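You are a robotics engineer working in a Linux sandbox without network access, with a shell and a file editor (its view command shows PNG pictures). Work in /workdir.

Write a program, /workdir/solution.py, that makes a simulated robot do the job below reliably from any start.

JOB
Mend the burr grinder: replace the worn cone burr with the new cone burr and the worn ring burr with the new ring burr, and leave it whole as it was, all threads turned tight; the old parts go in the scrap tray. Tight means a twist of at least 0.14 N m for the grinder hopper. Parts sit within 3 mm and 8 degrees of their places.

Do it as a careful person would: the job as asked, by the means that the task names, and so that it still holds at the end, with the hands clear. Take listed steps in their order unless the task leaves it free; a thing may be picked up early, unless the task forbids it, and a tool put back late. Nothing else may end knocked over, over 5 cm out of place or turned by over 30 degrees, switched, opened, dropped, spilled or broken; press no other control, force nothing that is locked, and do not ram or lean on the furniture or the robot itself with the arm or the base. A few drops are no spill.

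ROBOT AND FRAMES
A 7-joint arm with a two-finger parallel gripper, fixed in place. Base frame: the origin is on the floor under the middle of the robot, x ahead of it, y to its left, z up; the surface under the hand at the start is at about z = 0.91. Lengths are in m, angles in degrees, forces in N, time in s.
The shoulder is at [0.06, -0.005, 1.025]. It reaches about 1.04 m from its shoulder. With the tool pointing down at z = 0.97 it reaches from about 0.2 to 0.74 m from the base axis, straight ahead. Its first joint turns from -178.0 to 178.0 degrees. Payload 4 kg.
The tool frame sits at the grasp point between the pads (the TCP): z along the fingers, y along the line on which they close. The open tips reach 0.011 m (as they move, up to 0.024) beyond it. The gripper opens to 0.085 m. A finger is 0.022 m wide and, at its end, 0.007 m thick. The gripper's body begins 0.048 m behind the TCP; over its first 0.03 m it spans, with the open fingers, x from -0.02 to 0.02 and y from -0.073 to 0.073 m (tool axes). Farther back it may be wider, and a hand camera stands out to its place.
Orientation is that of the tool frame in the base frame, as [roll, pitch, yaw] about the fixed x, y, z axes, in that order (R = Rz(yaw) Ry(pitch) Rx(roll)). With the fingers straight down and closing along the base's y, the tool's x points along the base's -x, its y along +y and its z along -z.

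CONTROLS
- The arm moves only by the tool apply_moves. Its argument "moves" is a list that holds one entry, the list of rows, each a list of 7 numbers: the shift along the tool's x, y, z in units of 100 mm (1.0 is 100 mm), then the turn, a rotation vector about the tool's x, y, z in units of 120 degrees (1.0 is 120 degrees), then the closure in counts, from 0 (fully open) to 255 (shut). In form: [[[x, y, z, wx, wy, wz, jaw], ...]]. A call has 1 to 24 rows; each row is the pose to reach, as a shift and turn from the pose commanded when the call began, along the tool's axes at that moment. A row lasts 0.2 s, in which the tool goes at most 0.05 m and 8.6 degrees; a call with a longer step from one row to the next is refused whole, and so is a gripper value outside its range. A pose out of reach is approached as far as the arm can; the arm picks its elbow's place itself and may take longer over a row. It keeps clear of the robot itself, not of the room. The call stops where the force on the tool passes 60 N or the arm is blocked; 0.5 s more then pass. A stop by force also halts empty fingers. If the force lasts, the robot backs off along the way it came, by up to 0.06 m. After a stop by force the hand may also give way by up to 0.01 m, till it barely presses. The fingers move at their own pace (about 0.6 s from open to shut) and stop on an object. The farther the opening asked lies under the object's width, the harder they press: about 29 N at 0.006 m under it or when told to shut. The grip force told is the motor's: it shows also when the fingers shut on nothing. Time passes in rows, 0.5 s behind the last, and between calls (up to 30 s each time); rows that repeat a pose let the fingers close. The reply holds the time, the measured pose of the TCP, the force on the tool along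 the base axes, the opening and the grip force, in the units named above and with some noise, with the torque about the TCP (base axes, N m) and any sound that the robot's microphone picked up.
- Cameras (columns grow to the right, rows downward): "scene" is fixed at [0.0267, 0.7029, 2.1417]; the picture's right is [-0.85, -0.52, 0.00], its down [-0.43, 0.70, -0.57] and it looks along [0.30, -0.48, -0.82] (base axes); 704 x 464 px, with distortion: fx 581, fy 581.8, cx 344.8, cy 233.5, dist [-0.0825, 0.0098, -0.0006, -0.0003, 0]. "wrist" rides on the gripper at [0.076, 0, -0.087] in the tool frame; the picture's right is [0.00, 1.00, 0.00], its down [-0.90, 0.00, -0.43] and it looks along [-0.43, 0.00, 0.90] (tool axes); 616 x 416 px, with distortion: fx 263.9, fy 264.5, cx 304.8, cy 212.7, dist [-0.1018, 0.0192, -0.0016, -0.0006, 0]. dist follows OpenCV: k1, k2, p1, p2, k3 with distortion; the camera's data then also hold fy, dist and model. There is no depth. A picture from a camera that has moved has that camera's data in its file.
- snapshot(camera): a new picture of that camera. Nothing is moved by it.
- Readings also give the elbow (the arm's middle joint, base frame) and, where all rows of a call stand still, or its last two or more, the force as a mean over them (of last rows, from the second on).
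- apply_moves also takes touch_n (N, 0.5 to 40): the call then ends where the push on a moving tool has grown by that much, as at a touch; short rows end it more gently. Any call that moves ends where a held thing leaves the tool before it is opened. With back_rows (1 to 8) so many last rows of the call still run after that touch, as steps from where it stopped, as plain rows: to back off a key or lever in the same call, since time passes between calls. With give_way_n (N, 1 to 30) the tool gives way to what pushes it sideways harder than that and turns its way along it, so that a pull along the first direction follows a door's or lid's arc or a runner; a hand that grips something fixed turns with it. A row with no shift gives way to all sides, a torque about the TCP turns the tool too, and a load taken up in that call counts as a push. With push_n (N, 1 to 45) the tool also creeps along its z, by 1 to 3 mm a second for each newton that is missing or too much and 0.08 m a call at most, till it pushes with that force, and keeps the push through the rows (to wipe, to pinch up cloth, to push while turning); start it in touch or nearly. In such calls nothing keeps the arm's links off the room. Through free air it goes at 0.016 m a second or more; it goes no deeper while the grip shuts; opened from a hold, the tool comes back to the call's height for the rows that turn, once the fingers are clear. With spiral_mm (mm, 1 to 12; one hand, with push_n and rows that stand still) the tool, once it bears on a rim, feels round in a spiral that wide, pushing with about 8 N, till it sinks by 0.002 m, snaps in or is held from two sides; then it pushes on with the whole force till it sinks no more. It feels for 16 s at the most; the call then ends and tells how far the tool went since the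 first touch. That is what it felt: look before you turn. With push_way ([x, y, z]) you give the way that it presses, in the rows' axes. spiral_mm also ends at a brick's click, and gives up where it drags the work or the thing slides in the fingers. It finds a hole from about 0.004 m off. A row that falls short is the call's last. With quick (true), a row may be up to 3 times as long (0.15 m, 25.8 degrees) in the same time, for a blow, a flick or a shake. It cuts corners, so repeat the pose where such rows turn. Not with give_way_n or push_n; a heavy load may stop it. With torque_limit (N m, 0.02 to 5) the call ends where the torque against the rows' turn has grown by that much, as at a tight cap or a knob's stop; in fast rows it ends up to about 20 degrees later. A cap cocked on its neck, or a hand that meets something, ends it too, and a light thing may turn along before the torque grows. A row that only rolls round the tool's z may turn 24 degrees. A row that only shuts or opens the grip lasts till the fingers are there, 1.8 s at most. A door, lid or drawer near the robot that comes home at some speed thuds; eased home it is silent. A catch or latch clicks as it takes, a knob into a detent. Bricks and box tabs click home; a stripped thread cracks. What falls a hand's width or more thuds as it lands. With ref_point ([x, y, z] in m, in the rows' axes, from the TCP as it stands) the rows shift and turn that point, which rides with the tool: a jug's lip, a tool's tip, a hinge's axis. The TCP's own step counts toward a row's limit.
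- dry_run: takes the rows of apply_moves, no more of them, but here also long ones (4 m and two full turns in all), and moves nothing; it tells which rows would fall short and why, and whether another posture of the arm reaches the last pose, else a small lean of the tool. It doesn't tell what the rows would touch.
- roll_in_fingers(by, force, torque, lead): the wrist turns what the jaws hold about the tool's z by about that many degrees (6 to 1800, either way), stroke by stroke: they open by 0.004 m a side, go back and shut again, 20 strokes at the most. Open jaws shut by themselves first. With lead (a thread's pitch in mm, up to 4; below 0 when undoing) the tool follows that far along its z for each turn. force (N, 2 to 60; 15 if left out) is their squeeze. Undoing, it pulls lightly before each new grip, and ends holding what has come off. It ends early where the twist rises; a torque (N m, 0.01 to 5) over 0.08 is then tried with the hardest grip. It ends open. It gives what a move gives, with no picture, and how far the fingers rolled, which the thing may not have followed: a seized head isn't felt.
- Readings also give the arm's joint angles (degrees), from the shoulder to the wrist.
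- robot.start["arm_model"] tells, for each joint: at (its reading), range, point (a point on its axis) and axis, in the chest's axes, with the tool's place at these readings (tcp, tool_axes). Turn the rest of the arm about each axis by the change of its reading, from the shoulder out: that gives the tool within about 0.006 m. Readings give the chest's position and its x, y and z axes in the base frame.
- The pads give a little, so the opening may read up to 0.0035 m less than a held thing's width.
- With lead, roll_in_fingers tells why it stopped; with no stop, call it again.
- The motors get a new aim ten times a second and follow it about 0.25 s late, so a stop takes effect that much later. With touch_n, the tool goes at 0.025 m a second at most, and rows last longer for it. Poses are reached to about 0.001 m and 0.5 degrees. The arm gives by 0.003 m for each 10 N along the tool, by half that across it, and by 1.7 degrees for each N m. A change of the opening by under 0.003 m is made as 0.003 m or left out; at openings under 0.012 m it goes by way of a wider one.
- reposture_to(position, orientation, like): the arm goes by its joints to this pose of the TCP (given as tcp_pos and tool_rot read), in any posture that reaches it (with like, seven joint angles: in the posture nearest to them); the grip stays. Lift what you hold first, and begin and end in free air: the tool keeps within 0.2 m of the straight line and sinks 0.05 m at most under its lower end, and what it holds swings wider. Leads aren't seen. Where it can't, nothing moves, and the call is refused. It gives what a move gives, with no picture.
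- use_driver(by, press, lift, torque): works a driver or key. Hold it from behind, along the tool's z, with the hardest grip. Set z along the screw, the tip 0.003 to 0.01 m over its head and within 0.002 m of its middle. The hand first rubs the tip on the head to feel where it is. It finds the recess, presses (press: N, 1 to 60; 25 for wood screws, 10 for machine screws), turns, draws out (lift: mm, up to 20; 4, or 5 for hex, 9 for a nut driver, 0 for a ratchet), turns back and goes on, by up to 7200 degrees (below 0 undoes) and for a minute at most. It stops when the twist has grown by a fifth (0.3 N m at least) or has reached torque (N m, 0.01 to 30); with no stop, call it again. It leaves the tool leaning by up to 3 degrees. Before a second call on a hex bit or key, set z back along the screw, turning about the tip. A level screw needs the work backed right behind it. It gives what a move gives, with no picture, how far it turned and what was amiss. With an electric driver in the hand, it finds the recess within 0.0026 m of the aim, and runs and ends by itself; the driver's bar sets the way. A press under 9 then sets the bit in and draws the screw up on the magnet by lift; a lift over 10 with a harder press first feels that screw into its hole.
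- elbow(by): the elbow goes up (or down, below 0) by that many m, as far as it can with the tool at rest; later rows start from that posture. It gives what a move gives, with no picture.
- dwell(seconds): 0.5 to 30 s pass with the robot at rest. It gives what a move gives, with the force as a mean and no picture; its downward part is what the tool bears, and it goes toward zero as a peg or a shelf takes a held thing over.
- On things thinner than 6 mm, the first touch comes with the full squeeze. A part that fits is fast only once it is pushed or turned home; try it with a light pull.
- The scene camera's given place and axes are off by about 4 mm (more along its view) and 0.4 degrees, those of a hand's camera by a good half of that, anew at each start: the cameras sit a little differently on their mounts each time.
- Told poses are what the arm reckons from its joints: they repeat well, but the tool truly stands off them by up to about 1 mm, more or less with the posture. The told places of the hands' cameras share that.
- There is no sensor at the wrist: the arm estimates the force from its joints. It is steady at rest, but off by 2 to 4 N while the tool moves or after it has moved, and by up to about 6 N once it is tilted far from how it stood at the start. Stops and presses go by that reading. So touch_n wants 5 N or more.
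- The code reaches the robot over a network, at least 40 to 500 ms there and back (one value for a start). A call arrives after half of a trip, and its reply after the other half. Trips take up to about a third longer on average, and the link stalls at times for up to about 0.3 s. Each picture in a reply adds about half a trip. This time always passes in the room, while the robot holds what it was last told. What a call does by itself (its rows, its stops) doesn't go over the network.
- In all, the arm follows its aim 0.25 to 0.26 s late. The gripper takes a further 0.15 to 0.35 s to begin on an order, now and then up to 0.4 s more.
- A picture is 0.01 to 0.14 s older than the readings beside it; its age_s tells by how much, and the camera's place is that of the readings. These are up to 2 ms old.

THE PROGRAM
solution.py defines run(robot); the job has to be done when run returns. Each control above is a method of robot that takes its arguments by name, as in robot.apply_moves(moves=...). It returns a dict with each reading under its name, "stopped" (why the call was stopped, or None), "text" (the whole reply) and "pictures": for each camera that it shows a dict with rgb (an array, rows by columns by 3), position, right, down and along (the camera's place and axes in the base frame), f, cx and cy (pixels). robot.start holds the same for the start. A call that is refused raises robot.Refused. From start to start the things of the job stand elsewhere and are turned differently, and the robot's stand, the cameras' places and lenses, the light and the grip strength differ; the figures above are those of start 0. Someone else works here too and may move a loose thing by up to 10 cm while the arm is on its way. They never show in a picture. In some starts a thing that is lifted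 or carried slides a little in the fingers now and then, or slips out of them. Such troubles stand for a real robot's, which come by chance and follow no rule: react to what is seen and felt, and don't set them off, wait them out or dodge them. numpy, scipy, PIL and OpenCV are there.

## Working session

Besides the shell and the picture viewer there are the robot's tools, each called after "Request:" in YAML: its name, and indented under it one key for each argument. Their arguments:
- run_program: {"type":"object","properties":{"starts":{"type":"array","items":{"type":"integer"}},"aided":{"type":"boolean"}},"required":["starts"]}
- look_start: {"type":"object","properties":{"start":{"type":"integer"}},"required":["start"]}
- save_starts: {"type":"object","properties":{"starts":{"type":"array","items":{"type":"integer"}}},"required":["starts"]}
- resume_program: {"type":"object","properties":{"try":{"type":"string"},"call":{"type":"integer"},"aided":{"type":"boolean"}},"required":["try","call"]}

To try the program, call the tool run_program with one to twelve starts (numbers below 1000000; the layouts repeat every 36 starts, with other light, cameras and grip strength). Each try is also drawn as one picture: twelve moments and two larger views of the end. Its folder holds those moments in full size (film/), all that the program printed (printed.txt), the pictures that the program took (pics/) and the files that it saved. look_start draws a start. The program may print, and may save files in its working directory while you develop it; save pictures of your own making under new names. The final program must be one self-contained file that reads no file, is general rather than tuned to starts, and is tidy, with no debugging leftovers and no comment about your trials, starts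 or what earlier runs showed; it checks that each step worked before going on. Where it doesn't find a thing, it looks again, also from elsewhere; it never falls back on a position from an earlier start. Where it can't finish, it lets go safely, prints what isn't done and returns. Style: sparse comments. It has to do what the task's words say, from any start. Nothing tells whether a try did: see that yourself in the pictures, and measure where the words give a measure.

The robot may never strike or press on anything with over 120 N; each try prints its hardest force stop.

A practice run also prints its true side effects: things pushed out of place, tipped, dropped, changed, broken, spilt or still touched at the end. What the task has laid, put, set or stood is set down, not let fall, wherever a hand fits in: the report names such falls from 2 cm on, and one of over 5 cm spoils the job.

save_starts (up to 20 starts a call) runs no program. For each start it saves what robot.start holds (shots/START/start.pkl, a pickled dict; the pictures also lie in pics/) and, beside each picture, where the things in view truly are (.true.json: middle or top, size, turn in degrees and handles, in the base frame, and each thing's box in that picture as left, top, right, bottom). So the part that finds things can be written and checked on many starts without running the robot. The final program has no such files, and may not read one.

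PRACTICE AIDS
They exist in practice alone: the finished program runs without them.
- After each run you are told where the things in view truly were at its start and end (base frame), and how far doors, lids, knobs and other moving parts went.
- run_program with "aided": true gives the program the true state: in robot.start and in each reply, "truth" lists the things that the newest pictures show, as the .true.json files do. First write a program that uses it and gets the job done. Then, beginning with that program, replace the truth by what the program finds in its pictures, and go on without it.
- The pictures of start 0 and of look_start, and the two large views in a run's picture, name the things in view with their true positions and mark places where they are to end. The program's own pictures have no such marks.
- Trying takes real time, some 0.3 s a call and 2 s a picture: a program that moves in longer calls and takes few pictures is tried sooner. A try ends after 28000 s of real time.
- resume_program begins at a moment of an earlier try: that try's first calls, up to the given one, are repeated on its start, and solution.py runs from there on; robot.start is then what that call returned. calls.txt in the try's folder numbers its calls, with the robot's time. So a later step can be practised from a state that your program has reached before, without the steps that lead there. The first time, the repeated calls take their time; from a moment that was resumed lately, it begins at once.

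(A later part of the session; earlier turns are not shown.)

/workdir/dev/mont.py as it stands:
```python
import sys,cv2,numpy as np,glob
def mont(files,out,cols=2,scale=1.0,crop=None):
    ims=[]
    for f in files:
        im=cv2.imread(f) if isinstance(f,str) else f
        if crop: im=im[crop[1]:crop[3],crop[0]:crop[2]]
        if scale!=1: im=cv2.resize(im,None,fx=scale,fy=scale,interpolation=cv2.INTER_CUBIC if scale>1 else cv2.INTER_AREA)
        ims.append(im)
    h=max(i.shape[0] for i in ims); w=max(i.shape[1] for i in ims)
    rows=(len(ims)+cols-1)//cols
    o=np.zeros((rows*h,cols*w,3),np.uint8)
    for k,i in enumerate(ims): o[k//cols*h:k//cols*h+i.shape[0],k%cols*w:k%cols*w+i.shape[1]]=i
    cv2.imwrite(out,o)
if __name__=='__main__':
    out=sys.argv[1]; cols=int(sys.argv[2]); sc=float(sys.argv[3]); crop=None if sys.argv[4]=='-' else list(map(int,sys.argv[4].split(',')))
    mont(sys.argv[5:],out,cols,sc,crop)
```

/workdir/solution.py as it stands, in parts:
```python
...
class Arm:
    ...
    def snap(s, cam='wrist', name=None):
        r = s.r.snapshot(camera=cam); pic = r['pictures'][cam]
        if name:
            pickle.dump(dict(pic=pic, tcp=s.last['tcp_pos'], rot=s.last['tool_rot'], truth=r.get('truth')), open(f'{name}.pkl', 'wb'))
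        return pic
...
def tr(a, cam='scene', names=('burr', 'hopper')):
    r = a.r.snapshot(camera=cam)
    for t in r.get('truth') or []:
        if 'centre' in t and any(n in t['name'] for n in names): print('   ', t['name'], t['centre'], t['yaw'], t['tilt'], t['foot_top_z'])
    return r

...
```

```bash
cd /workdir; cat > dev/p0_head.py <<'E'
"""Replace both burrs of the grinder, using the hand camera and touch."""
from itertools import combinations, product

import cv2
import numpy as np
from scipy.optimize import least_squares, minimize
from scipy.spatial.transform import Rotation

UP = np.array([0.0, 0.0, 1.0])
COUNTER = 0.910
DECK = COUNTER + 0.150
TRAVEL = DECK + 0.110

SHOULDER = np.array([0.06, 0.0, 1.025])
UPPER_ARM, FOREARM, WRIST = 0.4208, 0.3143, 0.3095
FULL_OPENING = 0.0851


class Failure(Exception):
    pass


def unit(degrees):
    a = np.radians(degrees)
    return np.array([np.cos(a), np.sin(a)])


def heading(v):
    return float(np.degrees(np.arctan2(v[1], v[0])))


def wrap(angle, period=360.0):
    return (angle + period / 2) % period - period / 2


def at(xy, z):
    return np.array([xy[0], xy[1], z])


def spin(rotvec):
    return Rotation.from_rotvec(rotvec).as_matrix()


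def rotvec(matrix):
    return Rotation.from_matrix(matrix).as_rotvec()


def axes(yaw):
    """Columns: the direction yaw and the direction to its left."""
    return np.column_stack([unit(yaw), unit(yaw + 90)])


E
cat > dev/p1_hand.py <<'E'
# ---------------------------------------------------------------- the arm

def bearing(p):
    return heading(np.asarray(p)[:2] - SHOULDER[:2])


def needed_lean(p):
    """Least outward lean of the tool (radians) with which the arm reaches p."""
    lean = np.radians(np.arange(0, 60, 0.25))
    out = np.linalg.norm(p[:2] - SHOULDER[:2]) - WRIST * np.sin(lean)
    up = p[2] + WRIST * np.cos(lean) - SHOULDER[2]
    span = np.hypot(out, up)
    bend = np.arccos(np.clip((FOREARM**2 + span**2 - UPPER_ARM**2) / (2 * FOREARM * span), -1, 1))
    fits = (span < UPPER_ARM + FOREARM - 0.008) & (np.arctan2(up, out) - bend - lean < np.radians(25))
    return lean[np.argmax(fits)] if fits.any() else lean[-1]


def tool_axes(p, yaw):
    """Fingers down, as far as the reach allows; the hand camera looks toward yaw."""
    lean = spin(at(unit(bearing(p) - 90), 0) * needed_lean(p))
    return lean @ spin(UP * np.radians(yaw)) @ np.diag([-1.0, 1.0, -1.0])


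def wrist_yaw(yaw, p):
    """The equivalent of yaw that lies within the last joint's range at p."""
    return bearing(p) + float(np.clip((yaw - bearing(p)) % 360, 8, 352))


class Hand:
    """Moves the tool, and keeps track of the commanded pose that rows start from."""

    def __init__(self, robot):
        self.robot = robot
        self.now = robot.start
        self.jaw = 0
        self.resync()

    @property
    def pos(self):
        return np.array(self.now["tcp_pos"], float)

    @property
    def rot(self):
        return Rotation.from_euler("xyz", self.now["tool_rot"], degrees=True).as_matrix()

    @property
    def width(self):
        return self.now["grip_width"]

    @property
    def yaw(self):
        r = self.aim_rot
        seen = heading([r[1, 1] - r[0, 0], -r[0, 1] - r[1, 0]])
        guess = self.now["joint angles"][6] + 180 + bearing(self.pos)
        return guess + wrap(seen - guess)

    def resync(self):
        self.aim_pos, self.aim_rot, self.trust = self.pos, self.rot, 0

    def send(self, poses, **options):
        rows = [[*map(float, self.aim_rot.T @ (p - self.aim_pos) * 10),
                 *map(float, np.degrees(rotvec(self.aim_rot.T @ r)) / 120), self.jaw] for p, r in poses]
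        self.now = self.robot.apply_moves(moves=[rows], **options)
        if self.now["stopped"]:
            self.aim_pos, self.aim_rot = min(poses, key=lambda pose: np.linalg.norm(pose[0] - self.pos)
                                             + 0.1 * np.linalg.norm(rotvec(pose[1].T @ self.rot)))
            self.aim_pos = at(self.aim_pos, self.pos[2])
        else:
            self.aim_pos, self.aim_rot = poses[-1]
        shift, turn = self.pos - self.aim_pos, rotvec(self.rot @ self.aim_rot.T)
        if np.linalg.norm(shift) > 0.002 or np.linalg.norm(turn) > 0.02 or "push_n" in options:
            self.resync()
        elif not options:
            # Readings scatter about the commanded pose, so their running mean recovers it.
            self.trust = min(self.trust + 1, 6)
            self.aim_pos = self.aim_pos + shift / (self.trust + 1)
            self.aim_rot = spin(turn / (self.trust + 1)) @ self.aim_rot
        return self.now["stopped"]

    def go(self, p, yaw=None, step=0.035, turn=8.0, **options):
        """Straight move; returns why it stopped early, if it did."""
        p = np.asarray(p, float)
        p0, yaw0 = self.aim_pos, self.yaw
        yaw = wrist_yaw(yaw0 if yaw is None else yaw, p)
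        slack = rotvec(self.aim_rot @ tool_axes(p0, yaw0).T)
        count = int(max(np.linalg.norm(p - p0) / step, abs(yaw - yaw0) / turn)) + 1
        while True:
            poses = [(p0 + s * (p - p0), spin(slack * (1 - s)) @ tool_axes(p0 + s * (p - p0), yaw0 + s * (yaw - yaw0)))
                     for s in np.linspace(0, 1, count + 1)]
            if all(np.linalg.norm(rotvec(a[1].T @ b[1])) < np.radians(8.1) for a, b in zip(poses, poses[1:])):
                break
            count += 1 + count // 8
        for part in np.array_split(np.arange(1, count + 1), (count + 20) // 21):
            stopped = self.send([poses[k] for k in part], **options)
            if stopped:
                return stopped
        return None

    def rise(self, z, step=0.035):
        return self.go(at(self.aim_pos, z), step=step)

    def feel_down(self, z, force=6):
        """Lowers toward z; tells whether something was met."""
        return bool(self.go(at(self.aim_pos, z), step=0.002, touch_n=force))

    def open(self, width=FULL_OPENING):
        self.jaw = int(round(255 * (1 - min(width, FULL_OPENING) / FULL_OPENING)))
        self.send([(self.aim_pos, self.aim_rot)])

    def shut(self):
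        self.open(0.0)
        return self.width

    def press(self, force, rows=3, turn=0.0, **options):
        steps = np.linspace(0, 1, rows + 1)[1:]
        return self.send([(self.aim_pos, spin(UP * np.radians(turn * s)) @ self.aim_rot) for s in steps],
                         push_n=force, **options)

    def roll(self, **arguments):
        self.now = self.robot.roll_in_fingers(**arguments)
        self.resync()
        self.jaw = 255 if self.now["finger_force"] > 5 else int(round(255 * (1 - min(self.width / FULL_OPENING, 1))))
        return self.now["stopped"] or ""


E
cat > dev/aided.py <<'E'
import pickle
class Aid:
    def __init__(s, robot):
        s.robot = robot; s.h = Hand(robot); s.t = {}; s.log = []; s.upd(robot.start)
        s.log.append(dict(tag='start', pic=robot.start['pictures']['scene'], truth=robot.start['truth'], tcp=s.h.pos, rot=s.h.rot, width=s.h.width))
        send = s.h.send
        def wrapped(poses, **o):
            r = send(poses, **o)
            if r and 'changed by as much' not in r: print('!! STOP', s.h.now['clock'], r, s.h.now['tcp_pos'], s.h.width)
            for k in s.h.now:
                if 'sound' in k or 'hear' in k: print('!! SOUND', k, s.h.now[k])
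            return r
        s.h.send = wrapped
    def upd(s, r):
        for t in r['truth']:
            if 'centre' in t and 'size' in t:
                o = s.t.get(t['name'])
                if o and np.linalg.norm(np.subtract(o['centre'], t['centre'])) > 0.004 and t['name'] != getattr(s, 'held', None):
                    print('!! MOVED', r.get('clock'), t['name'], o['centre'], o['yaw'], '->', t['centre'], t['yaw'], t['tilt'])
                s.t[t['name']] = t
    def snap(s, tag, cam='wrist'):
        r = s.robot.snapshot(camera=cam); s.upd(r)
        s.log.append(dict(tag=tag, pic=r['pictures'][cam], truth=list(s.t.values()), tcp=s.h.pos, rot=s.h.rot, width=s.h.width))
        if getattr(s, 'held', None):
            t = s.t[s.held]
            print(tag, s.h.now['clock'], 'inhand', np.round(s.h.rot.T @ (np.array(t['centre']) - s.h.pos) * 1000, 1), 'yaw', round(wrap(t['yaw'] - s.h.yaw), 1), 'tilt', t['tilt'], 'w', s.h.width)
    def xy(s, n): return np.array(s.t[n]['centre'][:2])
    def G(s, f, l): return s.ax + axes(s.gyaw) @ [f, l]
    def around(s, xy, z, tag, rels=(45, 135, 225, 315)):
        rels = list(rels)
        if s.h.yaw - bearing(s.h.pos) > 180: rels = rels[::-1]
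        for r in rels:
            s.h.go(at(xy, z), bearing(xy) + r); s.snap(tag)
    def best_yaw(s, xy):
        l = axes(s.gyaw).T @ (xy - s.ax)
        away = l - np.clip(l, [-0.09, -0.06], [0.07, 0.06])
        if l[0] > 0.0: away = away / np.linalg.norm(away) + [-1, 0]
        want = heading(axes(s.gyaw) @ away) + 180
        rel = np.clip((want - bearing(xy)) % 360, 20, 340)
        return bearing(xy) + rel
    def free_spot(s, skip=None):
        best = None
        for f, l in product(np.arange(-0.2, 0.05, 0.01), np.arange(-0.25, 0.3, 0.01)):
            p = s.G(f, l)
            if not 0.24 < np.linalg.norm(p - SHOULDER[:2]) < 0.6: continue
            d = [np.linalg.norm(np.array([f, l]) - np.clip([f, l], [-0.09, -0.06], [0.07, 0.06])) - 0.04]
            for n, r in (('new cone burr', .03), ('new ring burr', .04), ('scrap tray', .08), ('spares pad', .07), ('grinder hopper', .05)):
                if n != skip and n in s.t: d.append(np.linalg.norm(p - s.xy(n)) - r)
            if best is None or min(d) > best[0]: best = (min(d), p)
        return best[1]
    def to_tray(s, name, side, grip):
        h = s.h
        h.rise(TRAVEL, 0.02); s.snap('held ' + name)
        h.go(at(s.xy('scrap tray'), TRAVEL), s.best_yaw(s.xy('scrap tray'))); s.snap('tray ' + name)
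        p = s.xy('scrap tray') + side * 0.03 * unit(s.t['scrap tray']['yaw'])
        h.go(at(p, 1.05)); s.snap('tray low ' + name)
        h.go(at(p, 0.914 + grip + 0.008)); h.feel_down(0.914 + grip - 0.005); w = h.width; h.open(w + 0.014); s.held = None; s.t.pop(name)
        h.rise(1.05); h.open(); s.snap('tray after'); h.rise(TRAVEL)
    def pick(s, name, grip, opening, yaw=None):
        h = s.h
        h.go(at(s.xy(name), TRAVEL)); s.around(s.xy(name), 1.105, 'local ' + name)
        for k in range(3):
            p = s.xy(name); y = s.best_yaw(p) if yaw is None else yaw
            h.go(at(p, 1.105), y); h.open(opening)
            h.go(at(p, 1.01), y); s.snap('near ' + name)
            if np.linalg.norm(p - s.xy(name)) < 0.002: break
            h.rise(1.105)
        h.go(at(p, s.t[name]['foot_top_z'][0] + grip + (0.003 if s.t[name]['tilt'] > 2 else 0)), step=0.015); s.snap('at ' + name)
        h.shut(); s.held = name; s.snap('gripped ' + name)
    def restand(s, name, grip, opening):
        h = s.h; p = s.free_spot(name)
        h.rise(TRAVEL); s.snap('held ' + name); h.go(at(p, TRAVEL), s.best_yaw(p)); h.go(at(p, COUNTER + grip + 0.015)); s.snap('held ' + name); h.feel_down(COUNTER + grip - 0.005)
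        h.open(opening); s.snap('stood ' + name); s.held = None; h.rise(1.105); h.open(); s.snap('x'); h.rise(TRAVEL)
    def insert(s, name, grip, yaw, high):
        h = s.h
        h.rise(TRAVEL, 0.02); s.snap('held ' + name)
        h.go(at(s.ax, TRAVEL), yaw); s.snap('held ' + name)
        h.go(at(s.ax, DECK + grip + high)); s.snap('over ' + name)
        t = s.t[name]; off = np.array(t['centre'][:2]) - h.pos[:2]
        h.go(at(s.ax - off, DECK + grip + high - 0.002))
        h.feel_down(DECK + grip - 0.004); print('touch', name, round((h.pos[2] - DECK - grip) * 1000, 1)); s.snap('touch ' + name)
    def run(s):
        h = s.h
        s.ax = s.xy('grinder hopper'); s.gyaw = s.t['burr grinder']['yaw'] + 90
        h.rise(TRAVEL + 0.01)
        s.around(h.aim_pos[:2], TRAVEL + 0.01, 'first'); s.snap('scene', 'scene')
        s.around(s.G(-0.08, -0.16), TRAVEL, 'survey', (60, 180, 300))
        s.around(s.G(-0.10, 0.19), TRAVEL, 'survey')
        s.around(s.G(0.03, 0.17), TRAVEL, 'survey', (60, 300))
        s.around(s.ax, TRAVEL, 'hopper')
        s.ax = s.xy('grinder hopper')
        h.go(at(s.ax, DECK + 0.05), bearing(s.ax) + 100)
        for k in range(3):
            r = h.roll(by=-720, lead=-4, force=25); print('undo', r, h.now['fingers rolled'], h.width, h.now['clock'])
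            if 'come off' in r: break
        s.held = 'grinder hopper'; s.snap('held hopper')
        h.rise(TRAVEL, 0.015); s.snap('held hopper'); grip = h.pos[2] - s.t[s.held]['foot_top_z'][0]
        p = s.free_spot(s.held); h.go(at(p, TRAVEL), s.best_yaw(p)); s.snap('held hopper'); h.go(at(p, COUNTER + grip + 0.012)); s.snap('held hopper'); h.feel_down(COUNTER + grip - 0.01); s.snap('set hopper')
        h.open(); s.held = None; h.rise(TRAVEL)
        h.go(at(s.ax, TRAVEL)); s.around(s.ax, DECK + 0.06, 'worn')
        s.ax = s.xy('worn ring burr')
        h.go(at(s.ax, DECK + 0.06), s.gyaw + 270); s.snap('worn'); h.open(0.064); h.rise(DECK + 0.034); h.shut(); s.held = 'worn ring burr'; s.snap('gripped worn ring')
        s.to_tray('worn ring burr', 1, 0.034)
        h.go(at(s.ax, TRAVEL), s.gyaw + 90); h.open(0.04); h.rise(DECK + 0.049); s.snap('at worn cone'); h.shut(); s.held = 'worn cone burr'; s.snap('gripped worn cone')
        s.to_tray('worn cone burr', -1, 0.049)
        h.go(at(s.ax, TRAVEL), s.gyaw + 90); h.rise(DECK + 0.06); s.snap('bare')
        h.rise(TRAVEL)
        n = 'new cone burr'; s.pick(n, 0.049, 0.05)
        if s.t[n]['tilt'] > 2: s.restand(n, 0.049, 0.05); s.pick(n, 0.049, 0.05)
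        s.insert(n, 0.049, bearing(s.ax) + 200, 0.026)
        for k in range(12):
            if h.pos[2] < DECK + 0.049 + 0.011: break
            h.press(5, turn=-6)
        h.press(8, rows=10); print('cone', k, round((h.pos[2] - DECK - 0.049) * 1000, 1)); s.snap('seated cone')
        h.open(0.035); s.held = None; h.rise(DECK + 0.07); h.open(); s.snap('after cone'); print(s.t[n]); h.rise(TRAVEL)
        n = 'new ring burr'; s.pick(n, 0.034, 0.07)
        if s.t[n]['tilt'] > 1: s.restand(n, 0.034, 0.07); s.pick(n, 0.034, 0.07)
        y = h.yaw + s.gyaw + 90 - s.t[n]['yaw']
        y = min((y, y + 180), key=lambda v: abs((v - bearing(s.ax)) % 360 - 180))
        s.insert(n, 0.034, y, 0.018)
        if h.pos[2] > DECK + 0.034 + 0.005:
            r = h.press(8, spiral_mm=3); print('spiral', h.now['text'].split('\n')[-2:], round((h.pos[2] - DECK - 0.034) * 1000, 1)); s.snap('spiral')
        h.open(0.06); s.held = None; h.rise(DECK + 0.07); h.open(); s.snap('after ring'); print(s.t[n]); h.rise(TRAVEL)
        n = 'grinder hopper'; s.pick(n, 0.052, 0.085)
        s.insert(n, 0.052, bearing(s.ax) + 270, 0.03)
        s.held = None; s.t.pop(n)
        for k in range(3):
            r = h.roll(by=720, lead=4, torque=0.3, force=25); print('do', r, h.now['fingers rolled'], h.pos[2], h.now['clock'])
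            if r: break
        h.open(); h.rise(TRAVEL); s.snap('end'); print(s.t[n], s.t['burr grinder'])

def run(robot):
    a = Aid(robot)
    try: a.run()
    finally: pickle.dump(a.log, open('log.pkl', 'wb'))
E
cat dev/p0_head.py dev/p1_hand.py dev/aided.py > solution.py; df -h /workdir | tail -1
```

```text
/dev/vda        252G  1.6G   80G   2% /
```

Request:
run_program:
  starts: [1]
  aided: true

```text
start 1: the program ran to its end; ended at 452 s after 234 calls; force stops 0; side effects: none; picture: runs/012_start1/film.png
truly, at the start (base frame, m): new cone burr middle [0.333, 0.17, 0.934], turned -159.0 degrees; new ring burr middle [0.482, 0.133, 0.926], turned 124.0 degrees; grinder hopper middle [0.45, 0.0, 1.099], turned -90.0 degrees; worn cone burr middle [0.45, 0.0, 1.082], turned -90.0 degrees; worn ring burr middle [0.45, 0.0, 1.073], turned -90.0 degrees; scrap tray top [0.376, -0.171, 0.914], turned -100.0 degrees; burr grinder middle [0.438, 0.0, 0.994], turned -90.0 degrees; grinder leaflet middle [0.645, -0.062, 1.043], turned -85.0 degrees; spares pad middle [0.425, 0.187, 0.912], turned -106.0 degrees; scrap tray middle [0.376, -0.171, 0.924], turned -100.0 degrees
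truly, at the end (base frame, m): new cone burr middle [0.45, 0.0, 1.082], turned 95.0 degrees; new ring burr middle [0.45, 0.0, 1.073], turned -90.0 degrees; grinder hopper middle [0.45, 0.0, 1.099], turned -100.0 degrees; worn cone burr middle [0.382, -0.142, 0.936], turned -90.0 degrees; worn ring burr middle [0.371, -0.2, 0.927], turned 90.0 degrees; scrap tray top [0.376, -0.171, 0.914], turned -100.0 degrees; burr grinder middle [0.437, 0.0, 0.994], turned -90.0 degrees; grinder leaflet middle [0.645, -0.062, 1.043], turned -85.0 degrees; scrap tray middle [0.376, -0.171, 0.924], turned -100.0 degrees; spares pad middle [0.425, 0.187, 0.912], turned -106.0 degrees
 yaw 180.0 tilt 0 w 0.0139
held worn cone burr 201.5 inhand [ 0.4 -0.1 27.7] yaw 180.0 tilt 0 w 0.0139
tray worn cone burr 204.0 inhand [-0.4  0.2 27.7] yaw -180.0 tilt 0 w 0.0139
tray low worn cone burr 206.1 inhand [ 0.9 -0.3 27.2] yaw -180.0 tilt 0 w 0.0139
gripped new cone burr 247.0 inhand [ 0.2 -0.2 25.7] yaw -87.7 tilt 1 w 0.0139
held new cone burr 250.3 inhand [ 0.4 -0.2 25.9] yaw -86.7 tilt 1 w 0.0139
held new cone burr 253.6 inhand [ 0.5 -0.  25.4] yaw -87.0 tilt 1 w 0.0139
over new cone burr 254.9 inhand [ 0.7 -0.5 27.3] yaw -87.1 tilt 1 w 0.0139
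touch new cone burr 15.2
touch new cone burr 258.4 inhand [ 0.  -0.1 26.2] yaw -87.1 tilt 1 w 0.0139
cone 3 -1.1
seated cone 265.6 inhand [ 0.3  0.1 25.9] yaw -87.1 tilt 0 w 0.0139
{'name': 'new cone burr', 'centre': [0.45, 0.0, 1.082], 'size': [0.024, 0.028, 0.044], 'yaw': 95.0, 'tilt': 0, 'foot_top_z': [1.06, 1.104]}
gripped new ring burr 298.3 inhand [-0.3  0.5 20.7] yaw 169.1 tilt 8 w 0.0432
held new ring burr 300.8 inhand [-0.4  0.  21.4] yaw 169.1 tilt 8 w 0.0432
held new ring burr 305.5 inhand [-0.7  0.2 21. ] yaw 168.9 tilt 8 w 0.0432
stood new ring burr 310.2 inhand [-0.3 -0.2 20.7] yaw 168.9 tilt 0 w 0.0708
gripped new ring burr 343.5 inhand [ 0.3 -0.1 21.2] yaw 168.9 tilt 0 w 0.0432
held new ring burr 347.1 inhand [ 0.1 -0.2 20.9] yaw 168.9 tilt 0 w 0.0432
held new ring burr 354.5 inhand [ 0.4 -0.4 21. ] yaw 168.9 tilt 0 w 0.0432
over new ring burr 356.0 inhand [ 0.1 -0.2 20.9] yaw 168.9 tilt 0 w 0.0432
touch new ring burr 0.3
touch new ring burr 360.3 inhand [ 0.1 -0.6 21.3] yaw 168.9 tilt 0 w 0.0432
{'name': 'new ring burr', 'centre': [0.45, 0.0, 1.073], 'size': [0.051, 0.044, 0.026], 'yaw': -90.0, 'tilt': 0, 'foot_top_z': [1.06, 1.086]}
gripped grinder hopper 390.4 inhand [-0.1 -0.2 13.5] yaw 169.6 tilt 0 w 0.0581
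held grinder hopper 393.8 inhand [ 0.4  0.6 13.2] yaw 169.6 tilt 0 w 0.0581
held grinder hopper 397.0 inhand [ 0.1 -0.  13.4] yaw 169.0 tilt 0 w 0.0581
over grinder hopper 398.4 inhand [ 0.2 -0.8 14. ] yaw 169.0 tilt 0 w 0.0581
touch grinder hopper 6.4
touch grinder hopper 403.1 inhand [-0.   0.  13.4] yaw 169.0 tilt 0 w 0.0581
do the twist at the wrist rose to the torque asked for 520.0 1.1128 448.6
{'name': 'grinder hopper', 'centre': [0.45, 0.0, 1.099], 'size': [0.059, 0.059, 0.078], 'yaw': -100.0, 'tilt': 0, 'foot_top_z': [1.06, 1.138]} {'name': 'burr grinder', 'centre': [0.437, 0.0, 0.994], 'size': [0.124, 0.155, 0.168], 'yaw': -90.0, 'tilt': 0, 'foot_top_z': [0.91, 1.078]}
```

```bash
cd /workdir; cut -c1-200 runs/012_start1/printed.txt | head -30; ls runs/012_start1; du -sh runs/012_start1
```

```text
undo it has come off its thread and is still held -650.0 0.0581 111.9
held hopper 111.9 inhand [-0.3 -0.2 10.3] yaw 170.0 tilt 0 w 0.0581
held hopper 123.8 inhand [-0.3 -0.1 10.8] yaw 169.9 tilt 0 w 0.0581
held hopper 132.6 inhand [-1.   0.2 10.6] yaw 169.5 tilt 0 w 0.0581
held hopper 135.1 inhand [-0.   0.1 10.3] yaw 169.5 tilt 0 w 0.0581
set hopper 138.1 inhand [-0.4  0.6 10. ] yaw 169.5 tilt 0 w 0.0581
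gripped worn ring 170.7 inhand [-0.4 -0.3 21.4] yaw 0.0 tilt 0 w 0.0439
held worn ring burr 172.6 inhand [-0.2  0.2 22.1] yaw 0.0 tilt 0 w 0.0439
tray worn ring burr 179.2 inhand [-0.3 -0.6 20.7] yaw 0.0 tilt 0 w 0.0439
tray low worn ring burr 181.1 inhand [ 0.3  0.5 21.3] yaw 0.0 tilt 0 w 0.0439
gripped worn cone 199.6 inhand [ 0.3  0.2 27.3] yaw 180.0 tilt 0 w 0.0139
held worn cone burr 201.5 inhand [ 0.4 -0.1 27.7] yaw 180.0 tilt 0 w 0.0139
tray worn cone burr 204.0 inhand [-0.4  0.2 27.7] yaw -180.0 tilt 0 w 0.0139
tray low worn cone burr 206.1 inhand [ 0.9 -0.3 27.2] yaw -180.0 tilt 0 w 0.0139
gripped new cone burr 247.0 inhand [ 0.2 -0.2 25.7] yaw -87.7 tilt 1 w 0.0139
held new cone burr 250.3 inhand [ 0.4 -0.2 25.9] yaw -86.7 tilt 1 w 0.0139
held new cone burr 253.6 inhand [ 0.5 -0.  25.4] yaw -87.0 tilt 1 w 0.0139
over new cone burr 254.9 inhand [ 0.7 -0.5 27.3] yaw -87.1 tilt 1 w 0.0139
touch new cone burr 15.2
touch new cone burr 258.4 inhand [ 0.  -0.1 26.2] yaw -87.1 tilt 1 w 0.0139
cone 3 -1.1
seated cone 265.6 inhand [ 0.3  0.1 25.9] yaw -87.1 tilt 0 w 0.0139
{'name': 'new cone burr', 'centre': [0.45, 0.0, 1.082], 'size': [0.024, 0.028, 0.044], 'yaw': 95.0, 'tilt': 0, 'foot_top_z': [1.06, 1.104]}
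gripped new ring burr 298.3 inhand [-0.3  0.5 20.7] yaw 169.1 tilt 8 w 0.0432
held new ring burr 300.8 inhand [-0.4  0.  21.4] yaw 169.1 tilt 8 w 0.0432
held new ring burr 305.5 inhand [-0.7  0.2 21. ] yaw 168.9 tilt 8 w 0.0432
stood new ring burr 310.2 inhand [-0.3 -0.2 20.7] yaw 168.9 tilt 0 w 0.0708
gripped new ring burr 343.5 inhand [ 0.3 -0.1 21.2] yaw 168.9 tilt 0 w 0.0432
held new ring burr 347.1 inhand [ 0.1 -0.2 20.9] yaw 168.9 tilt 0 w 0.0432
held new ring burr 354.5 inhand [ 0.4 -0.4 21. ] yaw 168.9 tilt 0 w 0.0432
calls.txt
film
film.png
log.pkl
pics
printed.txt
solution.py
101M	runs/012_start1
```

```bash
cd /workdir; cat > dev/t1.py <<'E'
import pickle,cv2,numpy as np,sys
sys.path.insert(0,'dev')
from mont import mont
L=pickle.load(open(sys.argv[1]+'/log.pkl','rb'))
print([(i,l['tag']) for i,l in enumerate(L)][:24])
mont([l['pic']['rgb'][:,:,::-1] for l in L if l['tag'] in('first','survey','hopper')],'v/a.png',4,0.62)
E
python3 dev/t1.py runs/012_start1
```

```text
[(0, 'start'), (1, 'first'), (2, 'first'), (3, 'first'), (4, 'first'), (5, 'scene'), (6, 'survey'), (7, 'survey'), (8, 'survey'), (9, 'survey'), (10, 'survey'), (11, 'survey'), (12, 'survey'), (13, 'survey'), (14, 'survey'), (15, 'hopper'), (16, 'hopper'), (17, 'hopper'), (18, 'hopper'), (19, 'held hopper'), (20, 'held hopper'), (21, 'held hopper'), (22, 'held hopper'), (23, 'set hopper')]
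```

View /workdir/v/a.png

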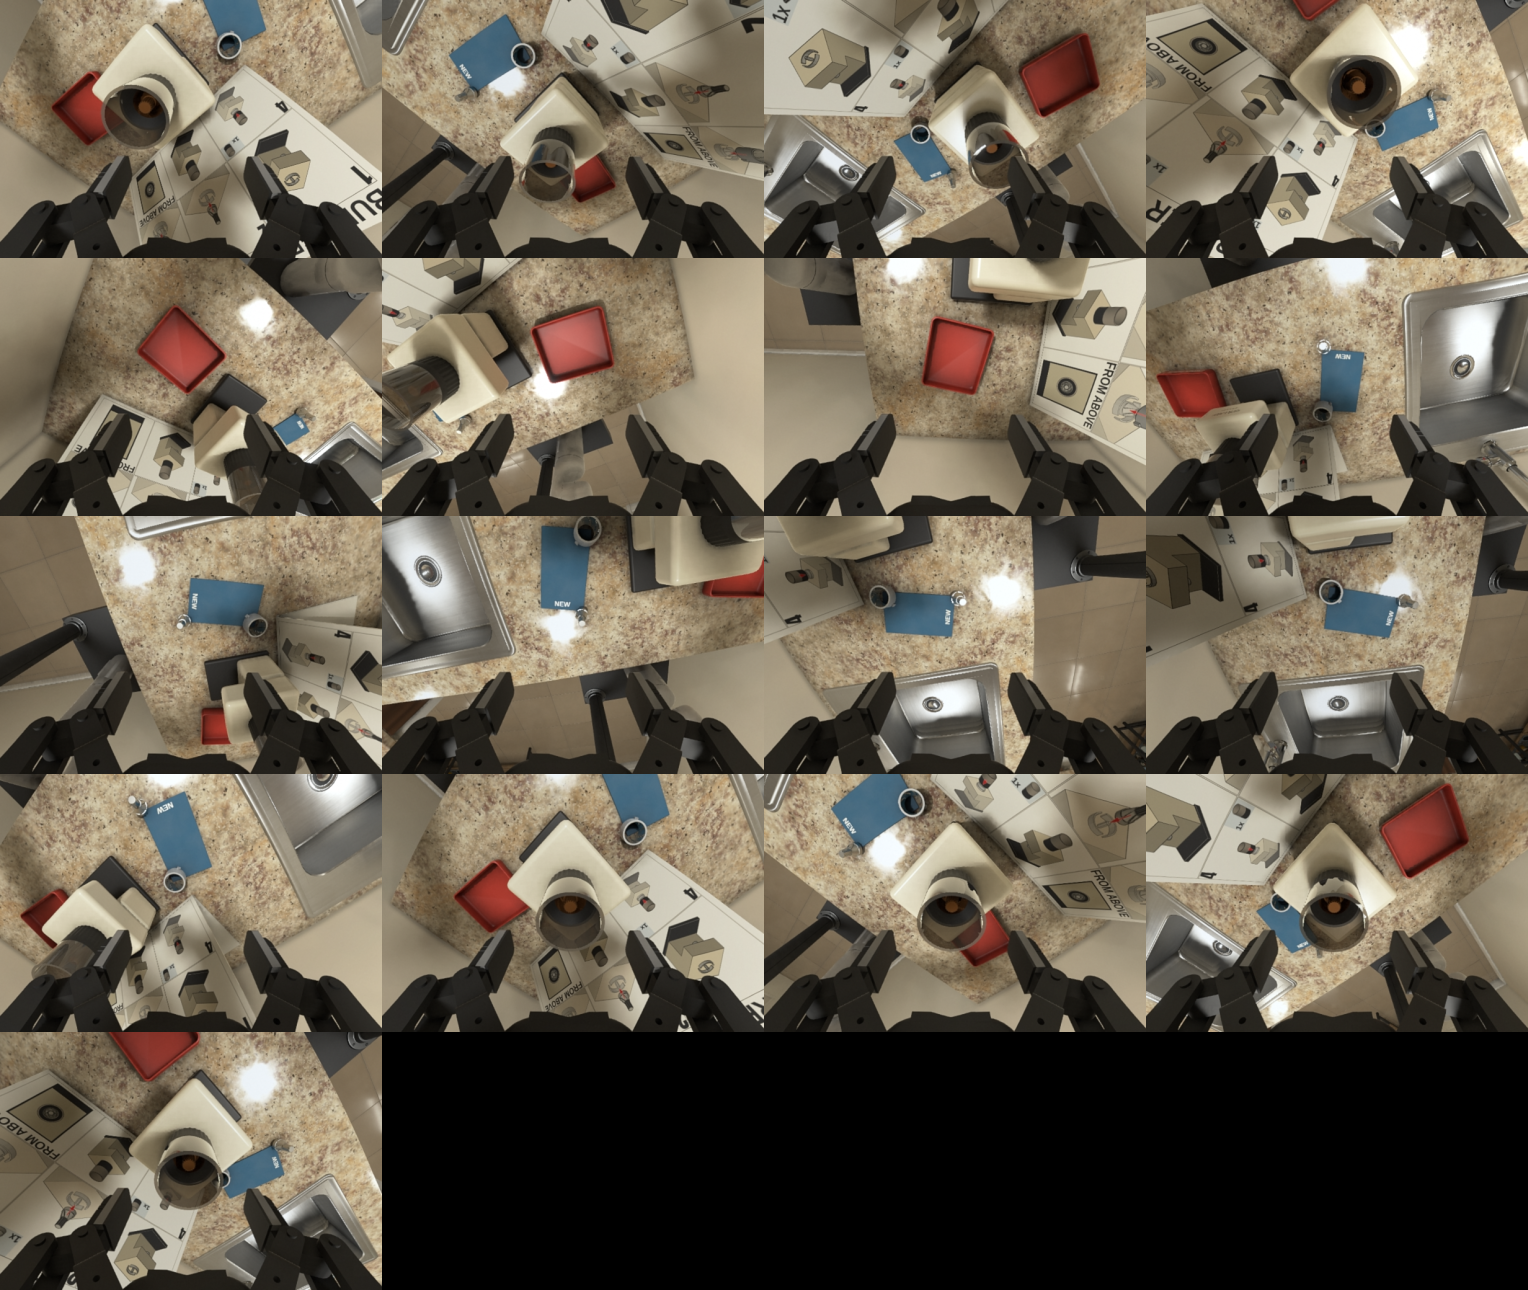

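Request:
run_program:
  starts: [2,5,6,7,8,9,10,13,20,23,32,35]
  aided: true

```text
start 2: the program ran to its end; ended at 411 s after 204 calls; force stops 0; side effects: worn cone was dropped, not set down; picture: runs/013_start2/film.png
truly, at the start (base frame, m): new cone burr middle [0.472, 0.378, 0.932], turned -70.0 degrees; new ring burr middle [0.26, 0.302, 0.923], turned -85.0 degrees; grinder hopper middle [0.45, 0.1, 1.099], turned -90.0 degrees; scrap tray top [0.398, -0.137, 0.914], turned -115.0 degrees; burr grinder middle [0.438, 0.1, 0.994], turned -90.0 degrees; scrap tray middle [0.398, -0.137, 0.924], turned -115.0 degrees; grinder leaflet middle [0.659, 0.122, 1.043], turned -87.0 degrees
truly, at the end (base frame, m): new cone burr middle [0.476, 0.379, 0.932], turned -92.0 degrees; new ring burr middle [0.45, 0.1, 1.073], turned 89.0 degrees; grinder hopper middle [0.45, 0.1, 1.099], turned 149.0 degrees; worn cone burr middle [0.574, -0.154, 0.92], turned -111.0 degrees; worn ring burr middle [0.385, -0.164, 0.927], turned 90.0 degrees; scrap tray top [0.398, -0.137, 0.914], turned -115.0 degrees; burr grinder middle [0.437, 0.1, 0.994], turned -90.0 degrees; grinder leaflet middle [0.659, 0.122, 1.043], turned -87.0 degrees; spares pad middle [0.38, 0.3, 0.912], turned -90.0 degrees; scrap tray middle [0.398, -0.137, 0.924], turned -115.0 degrees
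truly, parts that move: tap spout turns from 0 (shut) to 60 (open) degrees: 0 at the start, 0 to 0 on the way, 0 at the end; tap lever turns from 0 (shut) to 40 (open) degrees: 0 at the start, 0 to 0 on the way, 0 at the end
P 241.2 stopped in row 4: the held thing left the tool; the commanded pose is now the measured one [0.4714, 0.3778, 1.0261] 0.0
held new cone burr 241.2 inhand [-2.4  4.1 94.1] yaw -47.1 tilt 0 w 0.0
held new cone burr 244.8 inhand [ 179.1 -215.2  240. ] yaw 53.6 tilt 0 w 0.0
over new cone burr 246.2 inhand [ 180.3 -214.4  203.4] yaw 53.6 tilt 0 w 0.0
touch new cone burr -3.7
touch new cone burr 252.8 inhand [ 359.6 -430.2  172.5] yaw 53.5 tilt 0 w 0.0
cone 0 -36.4
seated cone 255.8 inhand [ 359.5 -430.2  139.8] yaw 53.3 tilt 0 w 0.0
{'name': 'new cone burr', 'centre': [0.476, 0.379, 0.932], 'size': [0.024, 0.028, 0.044], 'yaw': -92.0, 'tilt': 0, 'foot_top_z': [0.91, 0.954]}
gripped new ring burr 290.6 inhand [ 0.2 -0.3 21.2] yaw -30.1 tilt 0 w 0.0436
held new ring burr 294.0 inhand [ 0.9 -0.1 21.3] yaw -30.1 tilt 0 w 0.0436
held new ring burr 300.5 inhand [-0.3  0.3 24.5] yaw -33.2 tilt 0 w 0.0431
over new ring burr 301.9 inhand [-0.1  0.2 23.7] yaw -33.1 tilt 0 w 0.0431
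touch new ring burr 12.9
touch new ring burr 304.6 inhand [ 0.  -0.3 23.9] yaw -33.1 tilt 1 w 0.0431
!! STOP 310.2 stopped in row 3: it sank and bears again, or is held from two sides; the commanded pose is now the measured one [0.4506, 0.0978, 1.1033] 0.0431
spiral ['chest axes: [[1.0, 0.0, 0.0], [0.0, 1.0, 0.0], [0.0, 0.0, 1.0]]', 'stopped in row 3: it sank and bears again, or is held from two sides; the commanded pose is now the measured one'] 9.3
spiral 310.2 inhand [-0.8 -0.4 23.3] yaw -33.7 tilt 9 w 0.0431
{'name': 'new ring burr', 'centre': [0.449, 0.099, 1.078], 'size': [0.051, 0.044, 0.026], 'yaw': 88.0, 'tilt': 14, 'foot_top_z': [1.057, 1.099]}
gripped grinder hopper 337.0 inhand [ 0.3 -0.3 13.7] yaw 155.2 tilt 0 w 0.0592
held grinder hopper 340.2 inhand [ 0.2 -0.1 13.1] yaw 155.2 tilt 0 w 0.0592
held grinder hopper 342.8 inhand [ 0.6  0.1 13.8] yaw 154.7 tilt 0 w 0.0592
over grinder hopper 344.0 inhand [-0.2  0.6 14. ] yaw 154.7 tilt 0 w 0.0592
touch grinder hopper 8.6
touch grinder hopper 348.9 inhand [-0.   0.2 13.6] yaw 155.7 tilt 0 w 0.0592
do the twist at the wrist rose to the torque asked for 619.0 1.1153 407.9
!! MOVED None new ring burr [0.449, 0.098, 1.078] 88.0 -> [0.45, 0.1, 1.073] 89.0 0
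{'name': 'grinder hopper', 'centre': [0.45, 0.1, 1.099], 'size': [0.059, 0.059, 0.078], 'yaw': 149.0, 'tilt': 0, 'foot_top_z': [1.06, 1.138]} {'name': 'burr grinder', 'centre': [0.437, 0.1, 0.994], 'size': [0.124, 0.155, 0.168], 'yaw': -90.0, 'tilt': 0, 'foot_top_z': [0.91, 1.078]}

start 5: the program ran to its end; ended at 378 s after 198 calls; force stops 0; side effects: none; picture: runs/013_start5/film.png
truly, at the start (base frame, m): new cone burr middle [0.584, 0.17, 0.932], turned -156.0 degrees; new ring burr middle [0.681, 0.254, 0.923], turned -118.0 degrees; grinder hopper middle [0.6, 0.05, 1.099], turned -90.0 degrees; scrap tray top [0.503, -0.149, 0.914], turned -105.0 degrees; burr grinder middle [0.588, 0.05, 0.994], turned -90.0 degrees; scrap tray middle [0.503, -0.149, 0.924], turned -105.0 degrees; spares pad middle [0.53, 0.25, 0.912], turned -90.0 degrees
truly, at the end (base frame, m): new cone burr middle [0.6, 0.05, 1.082], turned 140.0 degrees; new ring burr middle [0.6, 0.05, 1.073], turned 90.0 degrees; grinder hopper middle [0.6, 0.05, 1.099], turned -97.0 degrees; worn cone burr middle [0.511, -0.12, 0.936], turned -93.0 degrees; worn ring burr middle [0.496, -0.178, 0.927], turned 88.0 degrees; scrap tray top [0.503, -0.149, 0.914], turned -105.0 degrees; burr grinder middle [0.587, 0.05, 0.994], turned -90.0 degrees; grinder leaflet middle [0.81, -0.032, 1.043], turned -87.0 degrees; spares pad middle [0.53, 0.25, 0.912], turned -90.0 degrees; scrap tray middle [0.503, -0.149, 0.924], turned -105.0 degrees
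truly, parts that move: tap lever turns from 0 (shut) to 40 (open) degrees: 0 at the start, 0 to 0 on the way, 0 at the end; tap spout turns from 0 (shut) to 60 (open) degrees: 0 at the start, 0 to 0 on the way, 0 at the end
21.4] yaw 0.0 tilt 0 w 0.0442
held worn ring burr 149.7 inhand [-0.1  0.2 22.1] yaw 0.1 tilt 0 w 0.0442
tray worn ring burr 156.1 inhand [-0.2 -0.5 20.4] yaw -0.1 tilt 0 w 0.0442
tray low worn ring burr 158.1 inhand [-0.2 -0.1 21. ] yaw 0.8 tilt 0 w 0.0442
gripped worn cone 174.5 inhand [-0.   0.5 26.4] yaw -180.0 tilt 0 w 0.0141
held worn cone burr 176.3 inhand [ 0.4  0.3 26.5] yaw -180.0 tilt 0 w 0.0141
tray worn cone burr 178.7 inhand [ 0.2 -0.4 26. ] yaw 179.9 tilt 0 w 0.0141
tray low worn cone burr 180.6 inhand [-0.7 -0.3 26.9] yaw 179.9 tilt 0 w 0.0141
gripped new cone burr 219.2 inhand [-0.1 -0.  26.5] yaw -66.0 tilt 0 w 0.0141
held new cone burr 222.4 inhand [ 0.3  0.3 27.3] yaw -66.0 tilt 0 w 0.0141
held new cone burr 225.3 inhand [ 0.4  0.1 26.5] yaw -65.3 tilt 0 w 0.0141
over new cone burr 226.5 inhand [-0.2  1.5 28.4] yaw -65.3 tilt 0 w 0.0141
touch new cone burr 9.9
touch new cone burr 230.6 inhand [ 0.1  0.2 26.9] yaw -65.3 tilt 0 w 0.0141
cone 0 -0.6
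seated cone 233.6 inhand [ 0.2  0.2 26.4] yaw -65.4 tilt 0 w 0.0141
{'name': 'new cone burr', 'centre': [0.6, 0.05, 1.082], 'size': [0.024, 0.028, 0.044], 'yaw': 140.0, 'tilt': 0, 'foot_top_z': [1.06, 1.104]}
gripped new ring burr 271.4 inhand [ 0.1 -0.  20.8] yaw -70.7 tilt 0 w 0.0442
held new ring burr 275.0 inhand [ 0.5 -0.1 21.5] yaw -69.7 tilt 17 w 0.0442
held new ring burr 279.8 inhand [ 0.2  0.6 21.2] yaw -70.8 tilt 0 w 0.0442
over new ring burr 281.2 inhand [ 1.   0.2 21.4] yaw -70.8 tilt 0 w 0.0442
touch new ring burr 0.0
touch new ring burr 285.3 inhand [ 0.3  0.5 21. ] yaw -70.9 tilt 0 w 0.0442
{'name': 'new ring burr', 'centre': [0.6, 0.05, 1.073], 'size': [0.051, 0.044, 0.026], 'yaw': 90.0, 'tilt': 0, 'foot_top_z': [1.06, 1.086]}
gripped grinder hopper 315.7 inhand [-0.1  0.6 13.2] yaw 165.2 tilt 0 w 0.0589
held grinder hopper 319.0 inhand [-0.4  0.9 12.5] yaw 165.2 tilt 0 w 0.0589
held grinder hopper 322.9 inhand [-0.1  0.2 13.6] yaw 165.7 tilt 0 w 0.0589
over grinder hopper 324.3 inhand [-0.4 -0.2 14.1] yaw 165.7 tilt 0 w 0.0589
touch grinder hopper 6.8
touch grinder hopper 329.7 inhand [-0.4  0.1 13.8] yaw 165.7 tilt 0 w 0.0589
do the twist at the wrist rose to the torque asked for 530.0 1.1138 375.4
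{'name': 'grinder hopper', 'centre': [0.6, 0.05, 1.099], 'size': [0.059, 0.059, 0.078], 'yaw': -97.0, 'tilt': 0, 'foot_top_z': [1.06, 1.138]} {'name': 'burr grinder', 'centre': [0.587, 0.05, 0.994], 'size': [0.124, 0.155, 0.168], 'yaw': -90.0, 'tilt': 0, 'foot_top_z': [0.91, 1.078]}

start 6: the program ran to its end; ended at 366 s after 212 calls; force stops 0; side effects: none; picture: runs/013_start6/film.png
truly, at the start (base frame, m): new cone burr middle [0.106, 0.382, 0.932], turned 170.0 degrees; new ring burr middle [0.073, 0.627, 0.923], turned -159.0 degrees; grinder hopper middle [0.318, 0.46, 1.099], turned -45.0 degrees; scrap tray top [0.428, 0.338, 0.914], turned -58.0 degrees; scrap tray middle [0.428, 0.338, 0.924], turned -58.0 degrees; burr grinder middle [0.309, 0.451, 0.994], turned -45.0 degrees
truly, at the end (base frame, m): new cone burr middle [0.282, 0.452, 1.074], turned -91.0 degrees; new ring burr middle [0.361, 0.457, 1.085], turned 65.0 degrees; grinder hopper middle [0.388, 0.445, 1.089], turned 67.0 degrees; worn cone burr middle [0.338, 0.476, 1.08], turned -42.0 degrees; worn ring burr middle [0.444, 0.314, 0.927], turned 135.0 degrees; scrap tray top [0.428, 0.338, 0.914], turned -58.0 degrees; burr grinder middle [0.309, 0.451, 0.994], turned -45.0 degrees; grinder leaflet middle [0.447, 0.63, 1.043], turned -45.0 degrees; scrap tray middle [0.428, 0.338, 0.924], turned -58.0 degrees; spares pad middle [0.127, 0.552, 0.912], turned -45.0 degrees
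truly, parts that move: tap spout turns from 0 (shut) to 60 (open) degrees: 0 at the start, 0 to 0 on the way, 0 at the end; tap lever turns from 0 (shut) to 40 (open) degrees: 0 at the start, 0 to 0 on the way, 0 at the end
w cone burr 215.9 inhand [-0.8  0.3 26.3] yaw 141.9 tilt 0 w 0.014
held new cone burr 219.8 inhand [-1.3  0.5 26.7] yaw 142.3 tilt 0 w 0.014
over new cone burr 220.9 inhand [-0.9 -0.2 25.7] yaw 142.2 tilt 1 w 0.014
touch new cone burr 24.6
touch new cone burr 223.0 inhand [-1.2  0.1 26.6] yaw 142.2 tilt 1 w 0.014
cone 11 24.7
seated cone 239.8 inhand [-0.9  0.2 26.7] yaw 142.9 tilt 1 w 0.014
!! MOVED None new cone burr [0.317, 0.461, 1.107] -28.0 -> [0.284, 0.445, 1.075] -65.0 114
{'name': 'new cone burr', 'centre': [0.284, 0.445, 1.075], 'size': [0.024, 0.028, 0.044], 'yaw': -65.0, 'tilt': 114, 'foot_top_z': [1.051, 1.099]}
gripped new ring burr 270.0 inhand [-0.4  0.1 21. ] yaw -114.0 tilt 0 w 0.0439
held new ring burr 273.2 inhand [ 0.2  0.2 21.2] yaw -114.1 tilt 11 w 0.0439
held new ring burr 276.5 inhand [ 0.4  0.  21.2] yaw -114.1 tilt 0 w 0.0439
over new ring burr 277.6 inhand [ 1.1 -0.  19.8] yaw -114.9 tilt 18 w 0.0439
touch new ring burr 23.4
touch new ring burr 279.8 inhand [ 1.4  0.1 19.4] yaw -115.9 tilt 19 w 0.0439
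spiral ['chest position: [0.0001, -0.0001, 1.0248]', 'chest axes: [[1.0, 0.0, 0.0001], [0.0, 1.0, 0.0001], [-0.0001, -0.0001, 1.0]]'] 21.0
!! MOVED None worn cone burr [0.343, 0.469, 1.08] -66.0 -> [0.341, 0.478, 1.079] -62.0 89
spiral 297.2 inhand [ 0.5 -0.1 19. ] yaw -115.7 tilt 19 w 0.0439
!! MOVED None new ring burr [0.321, 0.461, 1.096] 131.0 -> [0.322, 0.459, 1.091] 133.0 32
{'name': 'new ring burr', 'centre': [0.322, 0.459, 1.091], 'size': [0.051, 0.044, 0.026], 'yaw': 133.0, 'tilt': 32, 'foot_top_z': [1.065, 1.117]}
gripped grinder hopper 325.0 inhand [ 0.3  0.3 12.8] yaw -30.1 tilt 0 w 0.0588
held grinder hopper 327.9 inhand [ 0.4  0.4 12.9] yaw -30.1 tilt 0 w 0.0588
held grinder hopper 335.0 inhand [-0.3 -0.2 13.4] yaw -31.7 tilt 0 w 0.0584
over grinder hopper 335.9 inhand [ 0.2  0.1 12.8] yaw -32.5 tilt 0 w 0.0584
touch grinder hopper 33.6
touch grinder hopper 338.1 inhand [ 0.2 -0.6 12.6] yaw -32.5 tilt 0 w 0.0584
do the grip shut on nothing 250.0 1.1419 363.6
!! MOVED None new cone burr [0.284, 0.443, 1.075] -59.0 -> [0.282, 0.452, 1.074] -91.0 112
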